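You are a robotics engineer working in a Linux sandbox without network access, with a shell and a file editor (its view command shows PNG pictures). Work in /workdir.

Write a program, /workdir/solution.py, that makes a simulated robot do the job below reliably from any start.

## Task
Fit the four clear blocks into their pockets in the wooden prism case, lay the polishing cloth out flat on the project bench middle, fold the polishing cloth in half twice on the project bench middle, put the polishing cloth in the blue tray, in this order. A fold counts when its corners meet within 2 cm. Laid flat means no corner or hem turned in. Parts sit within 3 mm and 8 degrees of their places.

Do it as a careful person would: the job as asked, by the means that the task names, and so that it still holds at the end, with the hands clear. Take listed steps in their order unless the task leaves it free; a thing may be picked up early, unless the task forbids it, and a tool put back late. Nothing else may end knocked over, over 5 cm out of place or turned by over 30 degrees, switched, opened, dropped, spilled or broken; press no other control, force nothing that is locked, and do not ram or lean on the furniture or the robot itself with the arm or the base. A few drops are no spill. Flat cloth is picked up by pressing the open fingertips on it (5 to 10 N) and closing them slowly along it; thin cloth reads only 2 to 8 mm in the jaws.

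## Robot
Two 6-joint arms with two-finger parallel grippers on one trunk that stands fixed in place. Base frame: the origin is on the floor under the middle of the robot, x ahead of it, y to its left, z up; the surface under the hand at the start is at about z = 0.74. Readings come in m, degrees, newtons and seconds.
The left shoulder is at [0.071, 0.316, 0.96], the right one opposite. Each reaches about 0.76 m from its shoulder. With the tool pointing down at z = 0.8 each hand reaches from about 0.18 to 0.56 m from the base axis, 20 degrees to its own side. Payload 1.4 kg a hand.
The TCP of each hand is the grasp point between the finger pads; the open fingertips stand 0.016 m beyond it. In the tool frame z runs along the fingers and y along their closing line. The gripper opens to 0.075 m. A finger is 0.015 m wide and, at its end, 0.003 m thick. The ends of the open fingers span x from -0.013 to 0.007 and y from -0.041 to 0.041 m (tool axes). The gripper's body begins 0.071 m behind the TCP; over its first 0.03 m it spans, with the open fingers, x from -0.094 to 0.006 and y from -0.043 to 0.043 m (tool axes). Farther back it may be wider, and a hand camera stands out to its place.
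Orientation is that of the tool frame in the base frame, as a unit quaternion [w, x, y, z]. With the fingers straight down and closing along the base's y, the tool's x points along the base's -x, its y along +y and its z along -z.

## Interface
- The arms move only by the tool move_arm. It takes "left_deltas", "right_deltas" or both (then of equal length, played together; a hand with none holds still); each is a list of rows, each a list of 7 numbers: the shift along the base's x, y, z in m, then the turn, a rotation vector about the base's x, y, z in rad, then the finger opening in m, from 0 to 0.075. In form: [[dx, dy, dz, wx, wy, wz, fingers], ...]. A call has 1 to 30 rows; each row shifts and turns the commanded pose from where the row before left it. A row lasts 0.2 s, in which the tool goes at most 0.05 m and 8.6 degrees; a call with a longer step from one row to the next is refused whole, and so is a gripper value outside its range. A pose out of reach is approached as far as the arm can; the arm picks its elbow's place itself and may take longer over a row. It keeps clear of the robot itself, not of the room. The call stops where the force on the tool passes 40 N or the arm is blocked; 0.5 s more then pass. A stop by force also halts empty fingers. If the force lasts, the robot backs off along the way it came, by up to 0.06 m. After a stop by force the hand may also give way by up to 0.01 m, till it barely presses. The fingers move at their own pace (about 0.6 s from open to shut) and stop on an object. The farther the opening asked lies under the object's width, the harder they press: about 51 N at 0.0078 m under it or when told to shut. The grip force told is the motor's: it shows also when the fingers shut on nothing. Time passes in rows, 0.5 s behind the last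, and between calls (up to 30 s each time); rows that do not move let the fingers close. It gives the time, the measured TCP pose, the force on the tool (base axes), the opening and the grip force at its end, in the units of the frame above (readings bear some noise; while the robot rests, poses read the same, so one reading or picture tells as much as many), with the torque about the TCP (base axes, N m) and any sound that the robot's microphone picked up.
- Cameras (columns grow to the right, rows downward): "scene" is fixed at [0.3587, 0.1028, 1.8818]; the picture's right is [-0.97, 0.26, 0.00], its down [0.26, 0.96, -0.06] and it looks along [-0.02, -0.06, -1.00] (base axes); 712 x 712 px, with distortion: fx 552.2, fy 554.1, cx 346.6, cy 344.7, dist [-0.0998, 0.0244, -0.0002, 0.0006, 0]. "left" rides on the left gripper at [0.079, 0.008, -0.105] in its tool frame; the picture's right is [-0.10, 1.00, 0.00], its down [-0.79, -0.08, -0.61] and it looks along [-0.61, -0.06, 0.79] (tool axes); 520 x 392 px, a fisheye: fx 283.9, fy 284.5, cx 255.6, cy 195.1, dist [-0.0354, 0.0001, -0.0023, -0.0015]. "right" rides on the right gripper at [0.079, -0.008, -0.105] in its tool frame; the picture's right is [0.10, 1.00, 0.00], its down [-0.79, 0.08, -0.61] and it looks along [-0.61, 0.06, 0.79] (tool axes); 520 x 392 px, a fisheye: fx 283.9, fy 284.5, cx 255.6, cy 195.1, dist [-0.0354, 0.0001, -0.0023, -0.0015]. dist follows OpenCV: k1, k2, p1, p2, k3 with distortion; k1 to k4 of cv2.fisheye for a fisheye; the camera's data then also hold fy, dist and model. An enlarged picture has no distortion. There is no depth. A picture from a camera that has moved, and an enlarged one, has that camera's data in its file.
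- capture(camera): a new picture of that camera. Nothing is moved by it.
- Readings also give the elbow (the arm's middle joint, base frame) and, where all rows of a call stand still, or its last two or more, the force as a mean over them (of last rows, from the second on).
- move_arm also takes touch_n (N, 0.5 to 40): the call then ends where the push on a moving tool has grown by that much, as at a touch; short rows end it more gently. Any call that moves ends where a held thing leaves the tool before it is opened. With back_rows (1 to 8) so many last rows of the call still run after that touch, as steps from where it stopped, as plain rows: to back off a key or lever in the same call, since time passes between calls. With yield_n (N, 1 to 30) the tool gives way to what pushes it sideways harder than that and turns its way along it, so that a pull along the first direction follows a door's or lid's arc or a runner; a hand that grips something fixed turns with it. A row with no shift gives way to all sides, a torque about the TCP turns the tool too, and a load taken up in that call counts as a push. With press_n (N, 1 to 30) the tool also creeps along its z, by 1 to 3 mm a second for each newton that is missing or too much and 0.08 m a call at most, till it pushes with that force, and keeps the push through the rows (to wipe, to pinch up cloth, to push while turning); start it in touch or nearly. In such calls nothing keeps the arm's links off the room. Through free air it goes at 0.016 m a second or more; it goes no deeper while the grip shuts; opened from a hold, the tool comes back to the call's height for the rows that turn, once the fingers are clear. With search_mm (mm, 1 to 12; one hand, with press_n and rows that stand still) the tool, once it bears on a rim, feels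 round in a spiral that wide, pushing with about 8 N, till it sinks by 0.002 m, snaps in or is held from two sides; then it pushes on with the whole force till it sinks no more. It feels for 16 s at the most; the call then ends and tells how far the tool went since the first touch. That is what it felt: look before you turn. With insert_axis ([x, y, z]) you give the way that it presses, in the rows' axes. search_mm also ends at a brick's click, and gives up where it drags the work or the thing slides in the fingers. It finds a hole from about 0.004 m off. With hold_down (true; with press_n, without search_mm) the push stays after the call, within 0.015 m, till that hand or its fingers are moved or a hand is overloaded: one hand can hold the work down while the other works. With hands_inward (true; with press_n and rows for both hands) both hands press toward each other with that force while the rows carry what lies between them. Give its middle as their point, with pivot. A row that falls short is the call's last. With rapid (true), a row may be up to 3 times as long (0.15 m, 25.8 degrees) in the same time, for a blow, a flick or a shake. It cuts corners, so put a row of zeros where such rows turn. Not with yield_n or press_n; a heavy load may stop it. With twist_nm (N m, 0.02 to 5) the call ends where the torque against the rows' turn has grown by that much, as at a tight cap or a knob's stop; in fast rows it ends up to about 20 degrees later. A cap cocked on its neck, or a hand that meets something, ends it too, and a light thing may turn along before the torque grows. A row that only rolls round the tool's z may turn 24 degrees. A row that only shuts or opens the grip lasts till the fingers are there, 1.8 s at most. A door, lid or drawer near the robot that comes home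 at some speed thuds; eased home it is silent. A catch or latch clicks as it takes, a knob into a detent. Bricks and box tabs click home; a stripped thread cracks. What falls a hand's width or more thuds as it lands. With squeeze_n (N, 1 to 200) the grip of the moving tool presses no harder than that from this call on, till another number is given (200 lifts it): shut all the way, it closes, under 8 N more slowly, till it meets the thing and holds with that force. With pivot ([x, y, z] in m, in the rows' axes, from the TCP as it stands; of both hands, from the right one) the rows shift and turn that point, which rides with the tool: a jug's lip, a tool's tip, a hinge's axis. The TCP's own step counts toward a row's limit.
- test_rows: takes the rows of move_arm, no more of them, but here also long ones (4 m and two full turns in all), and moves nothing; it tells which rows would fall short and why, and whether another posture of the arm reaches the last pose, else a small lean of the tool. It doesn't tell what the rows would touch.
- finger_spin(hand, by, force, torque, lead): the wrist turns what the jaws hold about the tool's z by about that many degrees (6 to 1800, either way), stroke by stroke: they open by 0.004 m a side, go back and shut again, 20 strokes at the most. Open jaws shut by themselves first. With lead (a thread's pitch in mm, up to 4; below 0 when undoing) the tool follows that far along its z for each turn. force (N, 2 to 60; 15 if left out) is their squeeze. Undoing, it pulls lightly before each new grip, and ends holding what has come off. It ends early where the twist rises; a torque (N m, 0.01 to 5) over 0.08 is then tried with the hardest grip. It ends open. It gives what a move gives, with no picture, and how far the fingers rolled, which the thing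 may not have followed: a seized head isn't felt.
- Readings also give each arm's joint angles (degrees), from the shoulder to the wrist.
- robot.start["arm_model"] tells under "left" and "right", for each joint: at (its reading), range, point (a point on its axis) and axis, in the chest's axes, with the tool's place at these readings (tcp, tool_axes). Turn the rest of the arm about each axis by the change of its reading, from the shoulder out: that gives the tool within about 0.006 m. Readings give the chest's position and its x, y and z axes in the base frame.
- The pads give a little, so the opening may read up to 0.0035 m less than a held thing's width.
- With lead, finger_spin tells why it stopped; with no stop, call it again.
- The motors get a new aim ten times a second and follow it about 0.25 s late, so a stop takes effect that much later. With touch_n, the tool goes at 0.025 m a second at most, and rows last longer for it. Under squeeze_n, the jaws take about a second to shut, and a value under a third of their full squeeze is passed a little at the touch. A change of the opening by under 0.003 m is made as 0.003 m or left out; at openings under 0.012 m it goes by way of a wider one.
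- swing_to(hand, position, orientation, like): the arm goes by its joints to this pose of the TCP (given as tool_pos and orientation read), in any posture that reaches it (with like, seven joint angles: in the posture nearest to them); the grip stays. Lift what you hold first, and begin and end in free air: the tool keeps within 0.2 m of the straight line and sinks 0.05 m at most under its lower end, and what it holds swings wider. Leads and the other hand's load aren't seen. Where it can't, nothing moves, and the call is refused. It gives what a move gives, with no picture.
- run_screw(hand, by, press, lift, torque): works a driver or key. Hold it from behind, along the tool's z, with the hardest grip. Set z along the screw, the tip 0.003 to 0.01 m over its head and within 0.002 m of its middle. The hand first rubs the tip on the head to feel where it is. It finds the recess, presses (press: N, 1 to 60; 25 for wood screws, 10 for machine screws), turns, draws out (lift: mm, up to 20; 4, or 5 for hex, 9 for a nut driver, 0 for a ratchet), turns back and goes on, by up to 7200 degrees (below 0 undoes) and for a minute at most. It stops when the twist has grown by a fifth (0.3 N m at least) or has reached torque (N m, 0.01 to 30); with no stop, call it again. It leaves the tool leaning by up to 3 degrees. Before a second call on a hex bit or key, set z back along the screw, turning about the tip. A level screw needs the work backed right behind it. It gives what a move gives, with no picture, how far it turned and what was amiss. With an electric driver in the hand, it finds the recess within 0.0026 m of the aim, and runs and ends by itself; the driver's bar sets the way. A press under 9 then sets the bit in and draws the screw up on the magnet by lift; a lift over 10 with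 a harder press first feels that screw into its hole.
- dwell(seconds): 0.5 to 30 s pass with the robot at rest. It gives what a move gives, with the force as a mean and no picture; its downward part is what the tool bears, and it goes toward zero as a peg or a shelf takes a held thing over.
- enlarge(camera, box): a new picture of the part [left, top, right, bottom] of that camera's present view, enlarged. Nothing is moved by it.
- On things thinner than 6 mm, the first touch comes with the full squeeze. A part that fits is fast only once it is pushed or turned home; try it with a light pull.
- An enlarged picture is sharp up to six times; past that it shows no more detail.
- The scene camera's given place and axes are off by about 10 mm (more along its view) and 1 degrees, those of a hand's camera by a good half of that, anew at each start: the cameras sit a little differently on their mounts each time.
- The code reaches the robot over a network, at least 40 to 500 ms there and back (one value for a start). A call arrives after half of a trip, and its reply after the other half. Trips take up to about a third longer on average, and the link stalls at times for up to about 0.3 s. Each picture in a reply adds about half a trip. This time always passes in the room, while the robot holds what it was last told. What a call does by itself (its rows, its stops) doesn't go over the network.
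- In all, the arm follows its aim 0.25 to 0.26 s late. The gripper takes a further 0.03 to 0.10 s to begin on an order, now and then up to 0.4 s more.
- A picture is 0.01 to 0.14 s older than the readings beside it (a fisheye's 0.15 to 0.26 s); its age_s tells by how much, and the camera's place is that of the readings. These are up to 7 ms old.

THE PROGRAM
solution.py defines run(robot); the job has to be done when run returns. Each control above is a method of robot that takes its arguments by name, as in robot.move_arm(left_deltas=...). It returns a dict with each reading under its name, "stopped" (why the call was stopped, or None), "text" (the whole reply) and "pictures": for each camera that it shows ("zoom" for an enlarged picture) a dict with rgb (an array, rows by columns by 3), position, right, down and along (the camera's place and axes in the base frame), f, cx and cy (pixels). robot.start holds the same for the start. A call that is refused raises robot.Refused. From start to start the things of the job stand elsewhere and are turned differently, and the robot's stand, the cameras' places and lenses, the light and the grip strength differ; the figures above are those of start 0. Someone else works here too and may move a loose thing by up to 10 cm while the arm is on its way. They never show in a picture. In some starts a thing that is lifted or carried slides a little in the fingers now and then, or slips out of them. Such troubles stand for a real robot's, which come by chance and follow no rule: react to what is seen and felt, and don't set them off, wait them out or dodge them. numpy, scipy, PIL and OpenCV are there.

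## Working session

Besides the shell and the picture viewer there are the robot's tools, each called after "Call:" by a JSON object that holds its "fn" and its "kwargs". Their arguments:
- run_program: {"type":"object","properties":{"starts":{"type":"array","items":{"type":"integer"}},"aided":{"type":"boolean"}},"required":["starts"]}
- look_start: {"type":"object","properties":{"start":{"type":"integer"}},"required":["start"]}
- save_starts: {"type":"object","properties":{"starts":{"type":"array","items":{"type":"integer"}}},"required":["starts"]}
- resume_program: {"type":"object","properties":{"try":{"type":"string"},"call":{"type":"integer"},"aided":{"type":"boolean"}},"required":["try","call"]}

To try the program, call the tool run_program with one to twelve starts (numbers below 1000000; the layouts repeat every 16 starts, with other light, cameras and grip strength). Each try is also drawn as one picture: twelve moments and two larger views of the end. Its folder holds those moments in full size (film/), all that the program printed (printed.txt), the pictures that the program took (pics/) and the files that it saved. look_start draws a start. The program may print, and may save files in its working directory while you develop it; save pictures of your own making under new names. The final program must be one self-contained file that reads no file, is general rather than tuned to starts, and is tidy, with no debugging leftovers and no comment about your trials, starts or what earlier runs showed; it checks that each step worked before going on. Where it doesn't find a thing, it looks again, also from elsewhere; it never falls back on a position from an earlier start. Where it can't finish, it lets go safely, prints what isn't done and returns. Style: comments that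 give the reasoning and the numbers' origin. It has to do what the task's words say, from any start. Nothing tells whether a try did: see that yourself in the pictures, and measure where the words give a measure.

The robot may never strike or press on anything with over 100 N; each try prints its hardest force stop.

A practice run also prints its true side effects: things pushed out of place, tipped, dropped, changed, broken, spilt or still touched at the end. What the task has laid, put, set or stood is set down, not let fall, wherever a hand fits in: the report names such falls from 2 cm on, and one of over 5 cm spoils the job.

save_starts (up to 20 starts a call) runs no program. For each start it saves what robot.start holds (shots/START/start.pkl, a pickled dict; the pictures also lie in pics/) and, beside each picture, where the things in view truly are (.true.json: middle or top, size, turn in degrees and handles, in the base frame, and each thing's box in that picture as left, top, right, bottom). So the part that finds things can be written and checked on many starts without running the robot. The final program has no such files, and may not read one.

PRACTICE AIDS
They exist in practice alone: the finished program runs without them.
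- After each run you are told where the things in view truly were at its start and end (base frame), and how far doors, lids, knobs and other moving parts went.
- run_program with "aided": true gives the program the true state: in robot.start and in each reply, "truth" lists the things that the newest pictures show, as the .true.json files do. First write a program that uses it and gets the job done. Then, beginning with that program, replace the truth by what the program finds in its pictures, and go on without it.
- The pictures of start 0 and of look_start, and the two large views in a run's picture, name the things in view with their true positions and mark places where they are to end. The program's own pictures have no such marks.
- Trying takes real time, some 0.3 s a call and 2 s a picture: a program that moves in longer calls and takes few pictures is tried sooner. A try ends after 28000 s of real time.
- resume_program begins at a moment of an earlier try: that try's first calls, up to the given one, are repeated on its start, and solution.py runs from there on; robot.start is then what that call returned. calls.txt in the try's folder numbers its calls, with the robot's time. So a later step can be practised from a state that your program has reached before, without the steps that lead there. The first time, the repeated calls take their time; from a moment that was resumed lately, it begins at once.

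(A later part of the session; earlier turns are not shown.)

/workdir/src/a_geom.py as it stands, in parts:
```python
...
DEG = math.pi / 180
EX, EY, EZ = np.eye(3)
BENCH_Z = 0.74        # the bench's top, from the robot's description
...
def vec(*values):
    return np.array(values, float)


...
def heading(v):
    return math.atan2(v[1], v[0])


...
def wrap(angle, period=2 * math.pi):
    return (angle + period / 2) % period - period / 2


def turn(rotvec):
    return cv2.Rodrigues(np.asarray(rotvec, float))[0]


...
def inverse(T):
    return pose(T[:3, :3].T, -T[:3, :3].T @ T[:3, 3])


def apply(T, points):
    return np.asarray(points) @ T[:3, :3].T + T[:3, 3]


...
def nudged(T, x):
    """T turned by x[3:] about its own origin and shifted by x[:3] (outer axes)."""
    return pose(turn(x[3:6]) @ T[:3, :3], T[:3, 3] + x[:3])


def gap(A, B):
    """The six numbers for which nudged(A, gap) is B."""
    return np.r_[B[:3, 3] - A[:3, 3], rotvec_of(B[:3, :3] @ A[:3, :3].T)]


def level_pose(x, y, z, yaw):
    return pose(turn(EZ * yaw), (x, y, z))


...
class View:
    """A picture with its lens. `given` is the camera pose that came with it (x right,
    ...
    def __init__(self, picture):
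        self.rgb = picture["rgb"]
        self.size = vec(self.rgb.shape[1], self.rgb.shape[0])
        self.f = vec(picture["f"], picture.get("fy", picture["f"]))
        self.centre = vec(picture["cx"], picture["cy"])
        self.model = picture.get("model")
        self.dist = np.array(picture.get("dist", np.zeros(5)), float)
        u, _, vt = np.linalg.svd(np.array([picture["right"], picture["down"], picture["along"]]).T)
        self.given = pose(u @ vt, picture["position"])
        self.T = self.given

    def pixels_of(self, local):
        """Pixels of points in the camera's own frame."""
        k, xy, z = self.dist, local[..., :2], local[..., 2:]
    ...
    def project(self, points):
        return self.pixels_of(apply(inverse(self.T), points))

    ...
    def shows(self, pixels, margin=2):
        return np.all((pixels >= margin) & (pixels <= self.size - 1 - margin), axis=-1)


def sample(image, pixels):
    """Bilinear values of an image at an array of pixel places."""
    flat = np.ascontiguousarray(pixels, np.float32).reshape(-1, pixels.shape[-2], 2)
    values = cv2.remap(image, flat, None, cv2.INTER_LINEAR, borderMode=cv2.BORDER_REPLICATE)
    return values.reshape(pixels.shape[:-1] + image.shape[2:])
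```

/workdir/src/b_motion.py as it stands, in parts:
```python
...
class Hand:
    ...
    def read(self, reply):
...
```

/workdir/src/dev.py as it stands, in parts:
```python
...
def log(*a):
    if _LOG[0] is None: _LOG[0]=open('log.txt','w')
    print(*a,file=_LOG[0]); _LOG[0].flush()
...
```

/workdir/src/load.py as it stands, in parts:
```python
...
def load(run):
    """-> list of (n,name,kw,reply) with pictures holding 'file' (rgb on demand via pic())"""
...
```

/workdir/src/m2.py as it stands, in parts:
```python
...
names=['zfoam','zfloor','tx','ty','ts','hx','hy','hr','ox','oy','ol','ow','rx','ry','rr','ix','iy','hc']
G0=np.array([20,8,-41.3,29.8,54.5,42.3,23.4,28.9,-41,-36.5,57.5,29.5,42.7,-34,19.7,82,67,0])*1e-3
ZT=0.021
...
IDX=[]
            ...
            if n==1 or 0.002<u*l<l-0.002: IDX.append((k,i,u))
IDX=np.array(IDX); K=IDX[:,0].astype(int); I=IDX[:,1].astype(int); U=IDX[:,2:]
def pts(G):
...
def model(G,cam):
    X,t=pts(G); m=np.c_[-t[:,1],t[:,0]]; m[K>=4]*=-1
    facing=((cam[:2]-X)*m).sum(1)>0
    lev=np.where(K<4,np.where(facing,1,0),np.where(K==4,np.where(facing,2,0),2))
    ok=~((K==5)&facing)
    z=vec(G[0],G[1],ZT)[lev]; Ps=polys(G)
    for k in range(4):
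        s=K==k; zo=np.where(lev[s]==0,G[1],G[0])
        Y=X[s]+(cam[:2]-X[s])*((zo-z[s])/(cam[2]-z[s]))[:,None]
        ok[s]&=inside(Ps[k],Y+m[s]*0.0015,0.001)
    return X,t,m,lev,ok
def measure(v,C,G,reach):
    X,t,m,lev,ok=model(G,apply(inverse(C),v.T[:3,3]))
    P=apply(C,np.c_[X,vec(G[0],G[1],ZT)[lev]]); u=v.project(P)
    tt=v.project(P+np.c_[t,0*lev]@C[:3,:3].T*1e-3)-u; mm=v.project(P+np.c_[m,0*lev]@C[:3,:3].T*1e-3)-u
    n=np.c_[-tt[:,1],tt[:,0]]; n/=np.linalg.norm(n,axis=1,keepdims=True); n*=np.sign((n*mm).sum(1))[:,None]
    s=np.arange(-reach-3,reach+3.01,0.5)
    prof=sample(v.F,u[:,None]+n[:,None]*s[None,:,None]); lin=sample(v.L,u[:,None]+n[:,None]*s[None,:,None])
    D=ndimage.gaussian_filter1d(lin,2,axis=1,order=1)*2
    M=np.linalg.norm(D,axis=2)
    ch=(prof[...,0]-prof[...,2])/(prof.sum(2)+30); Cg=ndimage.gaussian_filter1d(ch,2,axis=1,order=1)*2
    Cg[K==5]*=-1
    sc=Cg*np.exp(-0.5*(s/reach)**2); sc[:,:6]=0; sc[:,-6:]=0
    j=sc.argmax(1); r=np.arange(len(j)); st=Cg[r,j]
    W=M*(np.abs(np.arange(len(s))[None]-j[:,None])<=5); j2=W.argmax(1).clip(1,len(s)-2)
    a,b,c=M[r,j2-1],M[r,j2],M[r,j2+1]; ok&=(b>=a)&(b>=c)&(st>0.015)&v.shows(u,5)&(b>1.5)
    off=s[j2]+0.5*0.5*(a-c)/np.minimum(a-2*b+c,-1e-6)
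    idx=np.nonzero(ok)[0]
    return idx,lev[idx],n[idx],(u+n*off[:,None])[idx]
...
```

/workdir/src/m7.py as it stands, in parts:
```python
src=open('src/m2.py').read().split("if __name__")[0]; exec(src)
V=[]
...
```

View /workdir/v/a.png

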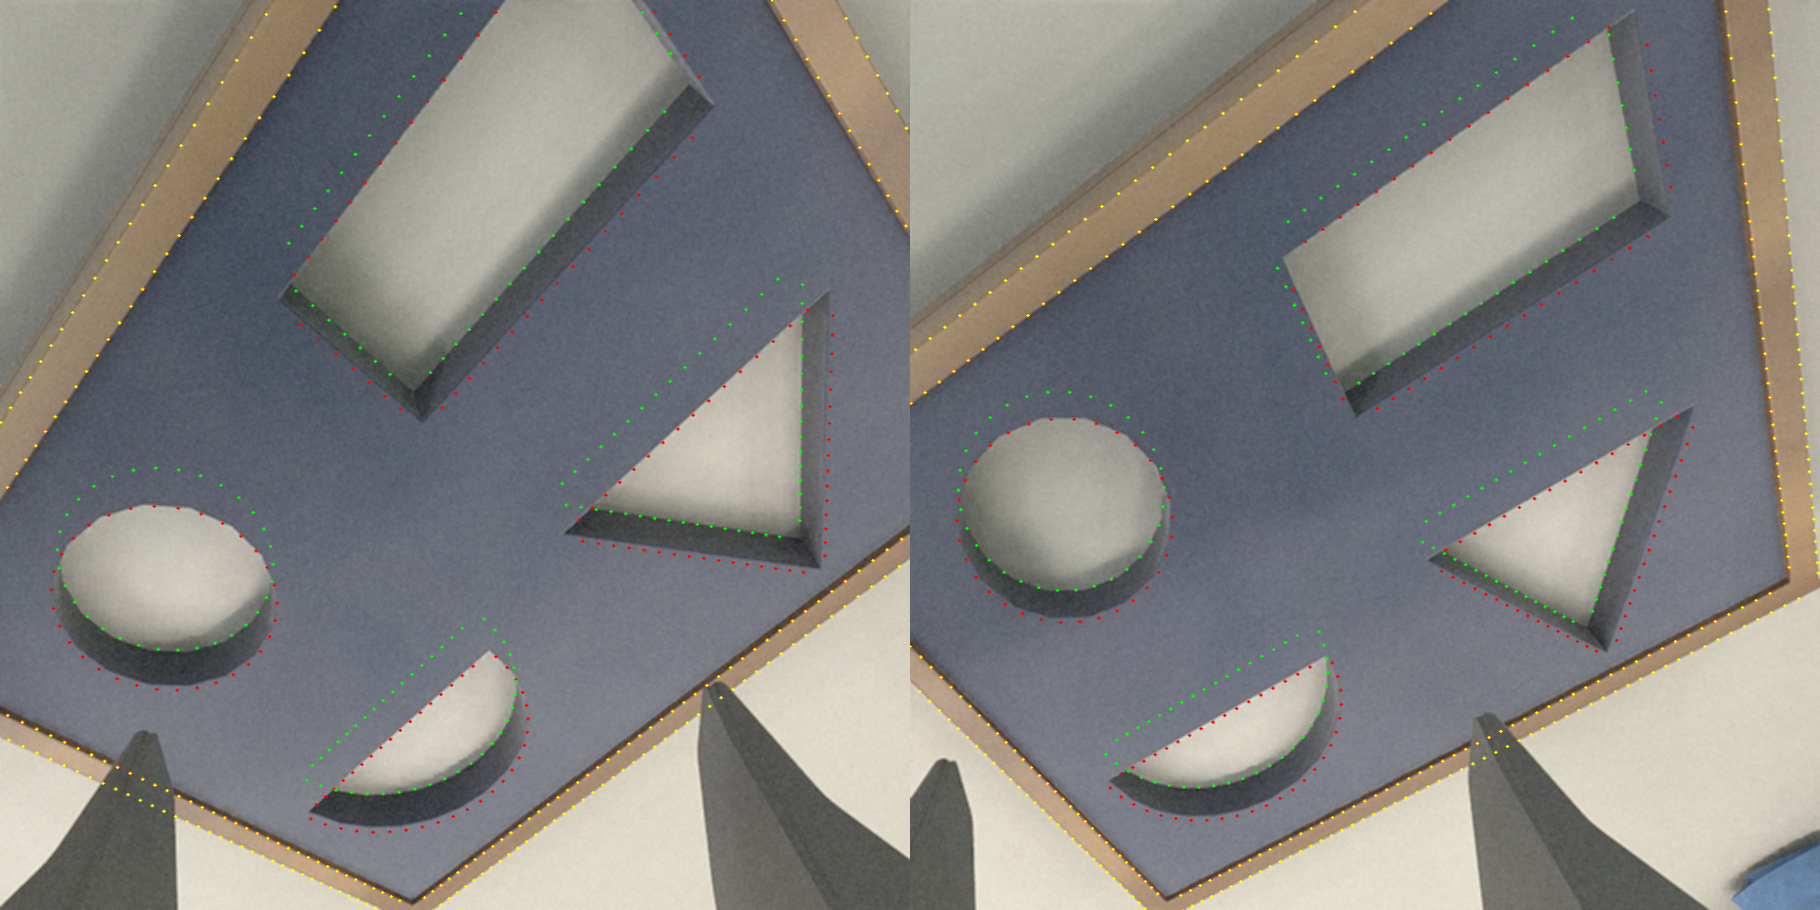

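```bash
cd /workdir; python3 - <<'EOF'
s=open('src/m2.py').read()
s=s.replace("IDX=np.array(IDX);","NI=len(IDX); IDX=IDX+[i for i in IDX if i[0]<4]; FAR=np.arange(len(IDX))>=NI; IDX=np.array(IDX);")
s=s.replace("np.where(K==4,np.where(facing,2,0),2))","2); lev[FAR]=0")
s=s.replace("    return X,t,m,lev,ok\n","    ok[FAR]=(((cam[:2]-X)*m).sum(1)>0.3*cam[2])[FAR]\n    return X,t,m,lev,ok\n")
s=s.replace("    Cg[K==5]*=-1\n","    Cg[K==5]*=-1; Cg[FAR]=-ndimage.gaussian_filter1d(np.log(prof[...,2]+10),2,axis=1,order=1)[FAR]*2\n").replace("(b>1.5)","(b>0.5)")
s=s.replace("G0=np.array([20,8,-41.3,29.8,54.5,42.3,23.4,28.9,-41,-36.5,57.5,29.5,42.7,-34,19.7,82,67,0])","G0=np.array([19,7,-42,29.5,54.8,42,22.5,28.8,-42,-36.5,57.6,29.6,42,-34.4,19.7,82,67,0.8])")
open('src/m2.py','w').write(s)
EOF
python3 src/m7.py | tail -3
```

```text
[  0.1122 331.625 ] -0.2235664388149512
[  0.1123 332.    ] -0.22654427514304187
{'zfoam': 19.08, 'zfloor': 8.0, 'tx': -42.13, 'ty': 29.93, 'ts': 55.37, 'hx': 41.85, 'hy': 22.96, 'hr': 29.14, 'ox': -42.09, 'oy': -36.05, 'ol': 57.94, 'ow': 30.04, 'rx': 41.89, 'ry': -34.03, 'rr': 19.8, 'ix': 82.18, 'iy': 67.18, 'hc': 0.73}
```

```bash
cd /workdir
sed -i 's/^STICKING = .*/STICKING = vec(0.22, 0.8, 0.48, 0.35, 0.34, 0.35) * DEG/' src/b_motion.py
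cat > src/c_fit.py <<'EOF'


# ---------------------------------------------------------------------------
# Rigid things: their shapes, and fitting these to the edges in pictures.
# Sizes were measured in enlarged pictures of the things.
# ---------------------------------------------------------------------------

def arc(radius, first, last, pieces):
    angles = np.linspace(first, last, pieces + 1) * DEG
    return radius * np.c_[np.cos(angles), np.sin(angles)]


def rectangle(length, width):
    return np.array([[1, 1], [-1, 1], [-1, -1], [1, -1]]) * vec(length, width) / 2


def sides_of(polygon):
    """Unit directions and outward normals of an anticlockwise polygon's sides."""
    ways = np.roll(polygon, -1, 0) - polygon
    ways = ways / np.linalg.norm(ways, axis=1, keepdims=True)
    return ways, np.c_[ways[:, 1], -ways[:, 0]]


def outside_by(polygon, points):
    """How far points lie beyond the sides of a convex polygon (below 0: inside)."""
    normals = sides_of(polygon)[1]
    return (np.asarray(points)[..., :2] @ normals.T - (polygon * normals).sum(1)).max(-1)


def widened(polygon, by):
    normals = sides_of(polygon)[1]
    before = np.roll(normals, 1, 0)
    return polygon + by * (normals + before) / (1 + (normals * before).sum(1, keepdims=True))


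def at_height(points, z):
    return np.c_[points, np.broadcast_to(z, len(points))]


def round_the_rim(polygon, spacing):
    """Points along a polygon's sides, with each one's side direction and outward normal (3D)."""
    lengths = np.linalg.norm(np.roll(polygon, -1, 0) - polygon, axis=1)
    counts = np.maximum(1, (lengths / spacing).astype(int))
    side = np.repeat(np.arange(len(polygon)), counts)
    share = np.concatenate([(np.arange(n) + 0.5) / n for n in counts])
    ways, normals = sides_of(polygon)
    return (polygon[side] + ways[side] * (share * lengths[side])[:, None],
            at_height(ways[side], 0), at_height(normals[side], 0))


class Prism:
    """An upright convex prism. Like every shape here, it tells by `edges` where a camera at `eye`
    sees its colour end: points, the edge's direction there, and the way to the warmer side."""

    def __init__(self, outline, bottom, top, spacing):
        self.outline, self.bottom, self.top, self.spacing = outline, bottom, top, spacing
        self.corners = np.r_[at_height(outline, bottom), at_height(outline, top)]
        self.rim = round_the_rim(outline, spacing)

    def edges(self, eye):
        points, ways, normals = self.rim
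        facing = ((eye[:2] - points) * normals[:, :2]).sum(1) > 0
        parts = []
        for z, up, face_seen in ((self.top, EZ, eye[2] > self.top), (self.bottom, -EZ, eye[2] < self.bottom)):
            keep = facing != face_seen
            parts.append((at_height(points[keep], z), ways[keep], normals[keep] + up))
        side_normals = sides_of(self.outline)[1]
        side_seen = ((eye[:2] - self.outline) * side_normals).sum(1) > 0
        heights = np.arange(self.bottom + self.spacing / 2, self.top, self.spacing)[:, None]
        for i in np.nonzero(side_seen != np.roll(side_seen, 1))[0]:
            ones = np.ones_like(heights)
            parts.append((np.c_[ones * self.outline[i], heights], ones * EZ,
                          ones * np.r_[side_normals[i] + side_normals[i - 1], 0]))
        return [np.concatenate(column) for column in zip(*parts)]

    def distance(self, points):
        """About how far points of the prism's own frame lie outside it."""
        z = points[..., 2]
        return np.maximum(outside_by(self.outline, points), np.maximum(z - self.top, self.bottom - z))


BLOCK_HEIGHT = 0.026
OUTLINES = {                  # about each block's centre of mass
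    "triangle": arc(0.052 / math.sqrt(3), 90, 330, 2),
    "half-round": arc(0.028, 0, 180, 12) - vec(0, 0.012),
    "oblong": rectangle(0.056, 0.028),
    "round": arc(0.019, 0, 337.5, 15),
}
BLOCKS = {name: Prism(outline, -BLOCK_HEIGHT / 2, BLOCK_HEIGHT / 2, 0.002) for name, outline in OUTLINES.items()}
SYMMETRY = {"triangle": 3, "half-round": 1, "oblong": 2, "round": 16}


class CaseShape:
    """The prism case: a wooden frame round dark foam, with four pale-floored pockets."""
    FLOOR, FOAM, FRAME = 0.008, 0.019, 0.021
    POCKETS = {"triangle": vec(-0.042, 0.030), "half-round": vec(0.042, 0.036),
               "oblong": vec(-0.042, -0.036), "round": vec(0.042, -0.034)}

    def __init__(self):
        self.box = Prism(rectangle(0.176, 0.146), 0, self.FRAME, 0.01)
        self.foam = rectangle(0.164, 0.134)
        self.holes = {name: widened(OUTLINES[name], 0.001) + middle for name, middle in self.POCKETS.items()}
        self.rims = {name: round_the_rim(hole, 0.003) for name, hole in self.holes.items()}
        self.frame_rim = round_the_rim(self.foam, 0.003)
        self.filled = set()

    def edges(self, eye):
        points, ways, normals = self.frame_rim
        parts = [(at_height(points, self.FRAME), ways, normals)]
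        for name in self.holes.keys() - self.filled:
            # The floor shows between the near rim and the foot of the far wall.
            points, ways, normals = self.rims[name]
            wall_seen = ((eye[:2] - points) * normals[:, :2]).sum(1) < 0
            z, other = np.where(wall_seen, self.FLOOR, self.FOAM), np.where(wall_seen, self.FOAM, self.FLOOR)
            sight = points + (eye[:2] - points) * ((other - z) / (eye[2] - z))[:, None]
            keep = outside_by(self.holes[name], sight - 0.002 * normals[:, :2]) < -0.001
            parts.append((at_height(points, z)[keep], ways[keep], -normals[keep]))
        return [np.concatenate(column) for column in zip(*parts)]

    def patches(self):
        """Polygons and their brightness, seen from above against a bench of brightness 1."""
        return [(self.box.outline, 0.6), (self.foam, 0.0)] + [(hole, 0.7) for hole in self.holes.values()]


TRAY_SIDE, TRAY_HEIGHT = 0.26, 0.025
TRAY = Prism(np.concatenate([arc(0.012, 90 * i, 90 * i + 90, 3) + corner
                             for i, corner in enumerate(rectangle(TRAY_SIDE - 0.024, TRAY_SIDE - 0.024))]),
             0, TRAY_HEIGHT, 0.004)


def warmth(rgb):
    """Red against blue: high on wood and bench, low on foam, tray and the clear blocks."""
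    return (rgb[..., 0] - rgb[..., 2]) / (rgb.sum(-1) + 30)


def edge_hits(view, shape, T, reach):
    """Looks across each of the shape's edges, `reach` pixels either way, for the step in warmth.
    Gives the model points, the search directions, the pixels hit, and how many were looked for."""
    points, ways, outward = shape.edges(apply(inverse(T), view.T[:3, 3]))
    pixels = view.project(apply(T, points))
    tangents = view.project(apply(T, points + 1e-3 * ways)) - pixels
    normals = np.c_[-tangents[:, 1], tangents[:, 0]] / (np.linalg.norm(tangents, axis=1, keepdims=True) + 1e-9)
    normals *= np.sign((normals * (view.project(apply(T, points + 1e-3 * outward)) - pixels)).sum(1))[:, None]
    shown = view.shows(pixels, 5) & ~view.hidden(pixels)
    points, pixels, normals = points[shown], pixels[shown], normals[shown]
    if not len(points):
        return points, normals, pixels, 0
    steps = np.arange(-reach - 3, reach + 3.01, 0.5)
    lines = pixels[:, None] + normals[:, None] * steps[:, None]
    beside = np.c_[-normals[:, 1], normals[:, 0]][:, None]
    colours = sum(sample(view.rgb, lines + k * beside).astype(float) for k in (-1.5, 0, 1.5)) / 3
    rise = 2 * ndimage.gaussian_filter1d(warmth(colours), 2, axis=1, order=1)
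    peak = 6 + (rise * np.exp(-0.5 * (steps / reach) ** 2))[:, 6:-6].argmax(1)
    # Blur mixes light, not pixel values, so the exact place is taken in linear light.
    change = np.linalg.norm(ndimage.gaussian_filter1d(colours ** 2.2, 2, axis=1, order=1), axis=2)
    exact = (change * (np.abs(np.arange(len(steps)) - peak[:, None]) <= 4)).argmax(1).clip(1, len(steps) - 2)
    row = np.arange(len(points))
    a, b, c = (change[row, exact + k] for k in (-1, 0, 1))
    good = (rise[row, peak] > 0.005) & (b >= a) & (b >= c)
    hits = pixels + normals * (steps[exact] + 0.25 * (a - c) / np.minimum(a - 2 * b + c, -1e-6))[:, None]
    return points[good], normals[good], hits[good], len(points)


LEVEL = vec(1, 1, 1e-5, 1e-5, 1e-5, 1)      # spreads for a thing that can only slide on the bench
FREE = np.ones(6)


def fit_shape(shape, T, views, reaches, spreads=FREE, axes=np.eye(3)):
    """Moves the shape from T onto the edges in the views, searching ever less far (`reaches`, in m).
    `spreads` tell how far it may stray from T, along and about `axes`.
    Returns the pose and the share of its edges that were found within 0.5 mm or a pixel."""
    start = T
    stiffness = np.kron(np.eye(2), axes.T) / spreads[:, None]
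    scales = [view.f[0] / np.linalg.norm(view.T[:3, 3] - T[:3, 3]) for view in views]
    for reach in reaches:
        found = [edge_hits(view, shape, T, max(2, round(reach * scale))) for view, scale in zip(views, scales)]
        for _ in range(4):
            rows, misses, close = [stiffness], [stiffness @ gap(start, T)], 0
            for view, scale, (points, normals, hits, _) in zip(views, scales, found):
                world = apply(T, points)
                pixels = view.project(world)
                miss = ((pixels - hits) * normals).sum(1)
                slope = np.stack([((view.project(world + 1e-5 * e) - pixels) * normals).sum(1) for e in np.eye(3)], 1) / 1e-5
                # Cauchy weights; neighbouring points err together, so each counts as good to 2 px.
                weight = 0.5 / np.sqrt(1 + (miss / max(0.5, reach * scale / 5)) ** 2)
                rows.append(np.c_[slope, np.cross(world - T[:3, 3], slope)] * weight[:, None])
                misses.append(miss * weight)
                close += (np.abs(miss) < max(1.0, 0.0005 * scale)).sum()
            T = nudged(T, np.linalg.lstsq(np.concatenate(rows), -np.concatenate(misses), rcond=None)[0])
    return T, close / max(30, sum(count for *_, count in found))


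class Plan:
    """A view laid out as a map of the level plane at height z: x runs to the right, y down."""

    def __init__(self, view, low, high, step, z=BENCH_Z):
        self.low, self.step, self.z = vec(*low[:2]), step, z
        self.xy = np.stack(np.meshgrid(np.arange(low[0], high[0], step), np.arange(low[1], high[1], step)), -1)
        pixels = view.project(np.dstack([self.xy, np.full(self.xy.shape[:2], z)]))
        self.rgb = sample(view.rgb, pixels).astype(np.float32)
        self.seen = view.shows(pixels) & ~view.hidden(pixels)

    def place(self, cells):
        return self.low + np.asarray(cells, float) * self.step

    def covered(self, polygon):
        mask = np.zeros(self.seen.shape, np.uint8)
        cv2.fillPoly(mask, [np.round((polygon[:, :2] - self.low) / self.step * 16).astype(np.int32)], 1, shift=4)
        return mask > 0

    def match(self, image, patches, yaws, scales=(1.0,)):
        """Where a pattern of patches fits the image best: (score, middle, yaw, scale) for each yaw
        and scale, the best first."""
        half = int((np.linalg.norm(patches[0][0], axis=1).max() * max(scales) + 0.005) / self.step)
        image = cv2.copyMakeBorder(np.where(self.seen, image, np.median(image[self.seen])).astype(np.float32),
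                                   half, half, half, half, cv2.BORDER_REPLICATE)
        results = []
        for yaw in yaws:
            for scale in scales:
                pattern = np.ones((2 * half + 1, 2 * half + 1), np.float32)
                for polygon, value in patches:
                    cells = polygon @ turn(EZ * yaw)[:2, :2].T * scale / self.step + half
                    cv2.fillPoly(pattern, [np.round(cells * 16).astype(np.int32)], value, shift=4)
                _, score, _, cell = cv2.minMaxLoc(cv2.matchTemplate(image, pattern, cv2.TM_CCOEFF_NORMED))
                results.append((score, self.place(cell), yaw, scale))
        return sorted(results, key=lambda result: -result[0])


def yaw_of(T):
    return heading(T[:3, 0])


def search_for(view, shape, low, high, yaws, scales=(1.0,)):
    """Rough poses of the case or the tray within a part of the bench, the likeliest first."""
    plan = Plan(view, low, high, 0.003, BENCH_Z + 0.02)
    if plan.seen.mean() < 0.05:
        return []
    if shape is TRAY:
        image, patches = np.clip(warmth(plan.rgb), -0.2, 0.02), [(TRAY.outline, 0.0)]
    else:
        image, patches = np.log(plan.rgb[..., 0] + 20), shape.patches()
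    eye, poses = view.T[:3, 3], []
    for _, middle, yaw, scale in plan.match(image, patches, yaws, scales):
        x, y, z = eye + (vec(*middle, plan.z) - eye) / scale
        poses.append(level_pose(x, y, z - 0.02, yaw))
    return poses


def find_bench_corner(view):
    """(x of the bench's front edge, y of its left end, at the wall). The bench is square to the
    robot, and redder than the green wall and the grey floor."""
    plan = Plan(view, (0.0, 0.2), (0.7, 1.05), 0.003)
    x, y = plan.xy[0, :, 0], plan.xy[:, 0, 1]
    logs = np.log(plan.rgb + 8)
    logs[~plan.seen] = np.nan

    def fall(cue, axis):
        profile = np.nan_to_num(np.ma.median(np.ma.masked_invalid(cue), axis).filled(np.nan), nan=np.nanmin(cue))
        return ndimage.gaussian_filter1d(profile, 2, order=1)

    left = y[np.argmin(fall((logs[..., 0] - logs[..., 1])[:, (x > 0.3) & (x < 0.55)], 1) * (y > 0.55))]
    strip = (y > left - 0.35) & (y < left - 0.01)
    front = x[np.argmax(fall((2 * logs[..., 0] - logs[..., 2])[strip], 0) * (x < 0.4))]
    return front, left
EOF
python3 - <<'EOF'
s=open('/workdir/src/a_geom.py').read()
s=s.replace('''        self.T = self.given

''','''        self.T = self.given
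        self.blind = None     # a mask of the pixels that the hand itself covers

''')
s=s.replace('''

def sample(image''','''
    def hidden(self, pixels):
        if self.blind is None:
            return np.zeros(pixels.shape[:-1], bool)
        cells = np.clip(np.round(pixels), 0, self.size - 1).astype(int)
        return self.blind[cells[..., 1], cells[..., 0]] > 0


def sample(image''')
open('/workdir/src/a_geom.py','w').write(s)
EOF
cat > src/t1.py <<'EOF'
import sys,json,time; sys.path.insert(0,'src'); from load import *
for f in 'a_geom b_motion c_fit dev'.split(): exec(open(f'src/{f}.py').read())
CASE=CaseShape()
for s in range(16):
    st=pickle.load(open(f'shots/{s}/start.pkl','rb')); v=View(st['pictures']['scene']); T={}
    for c in ['scene','left','right']:
        for th in json.load(open(f'shots/{s}/pics/000_{c}.true.json'))['things']: T[th['name']]=th
    t0=time.time(); out=[]
    for shape,name,yaws in ((CASE,'wooden prism case',np.arange(0,360,7.5)*DEG),(TRAY,'blue tray',np.arange(-45,45,5)*DEG)):
        P=search_for(v,shape,(0.1,-0.55),(0.85,0.9),yaws)[0]
        P2,q=fit_shape(shape,P,[v],(0.012,0.006,0.004),vec(1,1,0.02,0.02,0.02,1))
        t=T[name]; out+=[((P2[:2,3]-t['centre'][:2])*1e3).round(),round(wrap(yaw_of(P2)-t['yaw']*DEG,2*math.pi if shape is CASE else math.pi/2)/DEG,1),round(q,2)]
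    z=T['polishing cloth']['own_corners'][0]; f,l=find_bench_corner(v)
    print(s,*out,'front',round(f-(z[0]+0.055-0.24),3),'left',round(l-(z[1]-0.072+0.6),3),round(time.time()-t0,1))
EOF
python3 src/t1.py
```

```text
0 [5. 0.] 0.7 0.94 [10. -1.] 0.2 0.87 front 0.005 left -0.013 0.6
1 [-12.  -3.] 0.2 0.84 [-9. -4.] 0.8 0.68 front -0.021 left -0.002 0.6
2 [19. 16.] 0.7 0.75 [24. 12.] 0.6 0.8 front 0.016 left 0.014 0.5
3 [-20.  21.] 0.7 0.96 [-17.  16.] 0.4 0.77 front -0.021 left 0.01 0.6
4 [-12.  -0.] -0.1 0.71 [-16.  -3.] 0.1 0.71 front -0.013 left -0.009 0.5
5 [14. -4.] -0.3 0.92 [12. -4.] 0.3 0.85 front 0.017 left -0.022 0.5
6 [ -2. -18.] 0.9 0.7 [  2. -22.] -0.0 0.63 front 0.138 left -0.028 0.5
7 [-16.  14.] -0.1 0.81 [-13.  16.] 0.1 0.94 front 0.132 left 0.006 0.5
8 [-7. -4.] 1.3 0.93 [  2. -10.] 0.9 0.72 front -0.015 left -0.01 0.7
9 [-44.  -7.] 1.2 0.7 [-30. -11.] 1.4 0.86 front -0.042 left -0.256 0.7
10 [34. 38.] -0.3 0.89 [33. 35.] 0.2 0.84 front 0.035 left 0.026 0.5
11 [-9.  3.] -0.4 0.89 [-16.   4.] 0.1 0.95 front -0.013 left -0.001 0.6
12 [ 4. -2.] 1.0 0.9 [ 9. -5.] 0.1 0.67 front -0.002 left -0.004 0.7
13 [-8.  4.] 0.1 0.76 [-7.  4.] -0.0 0.79 front -0.005 left -0.017 0.8
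14 [14.  3.] 0.6 0.91 [23. -6.] 0.5 0.72 front 0.009 left -0.005 0.8
15 [ -6. -13.] 1.2 0.89 [  1. -22.] 0.7 0.6 front 0.144 left -0.026 0.7
```

```bash
cd /workdir; ls; ls src runs; wc -l src/*
```

```text
pics
runs
shots
solution.py
src
start0
v
runs:
002_start0
003_start1
003_start14
003_start3
004_start2
005_start1
005_start10
005_start5

src:
a_geom.py
b_motion.py
c_fit.py
dev.py
e1.py
e2.py
e3.py
k0.py
k1.py
load.py
m1.py
m2.py
m3.py
m4.py
m5.py
m6.py
m7.py
mont.py
t1.py
  224 src/a_geom.py
  172 src/b_motion.py
  264 src/c_fit.py
   29 src/dev.py
   42 src/e1.py
   33 src/e2.py
   25 src/e3.py
   28 src/k0.py
   23 src/k1.py
   33 src/load.py
    7 src/m1.py
  113 src/m2.py
   34 src/m3.py
   20 src/m4.py
   27 src/m5.py
   24 src/m6.py
   31 src/m7.py
   15 src/mont.py
   14 src/t1.py
 1158 total
```

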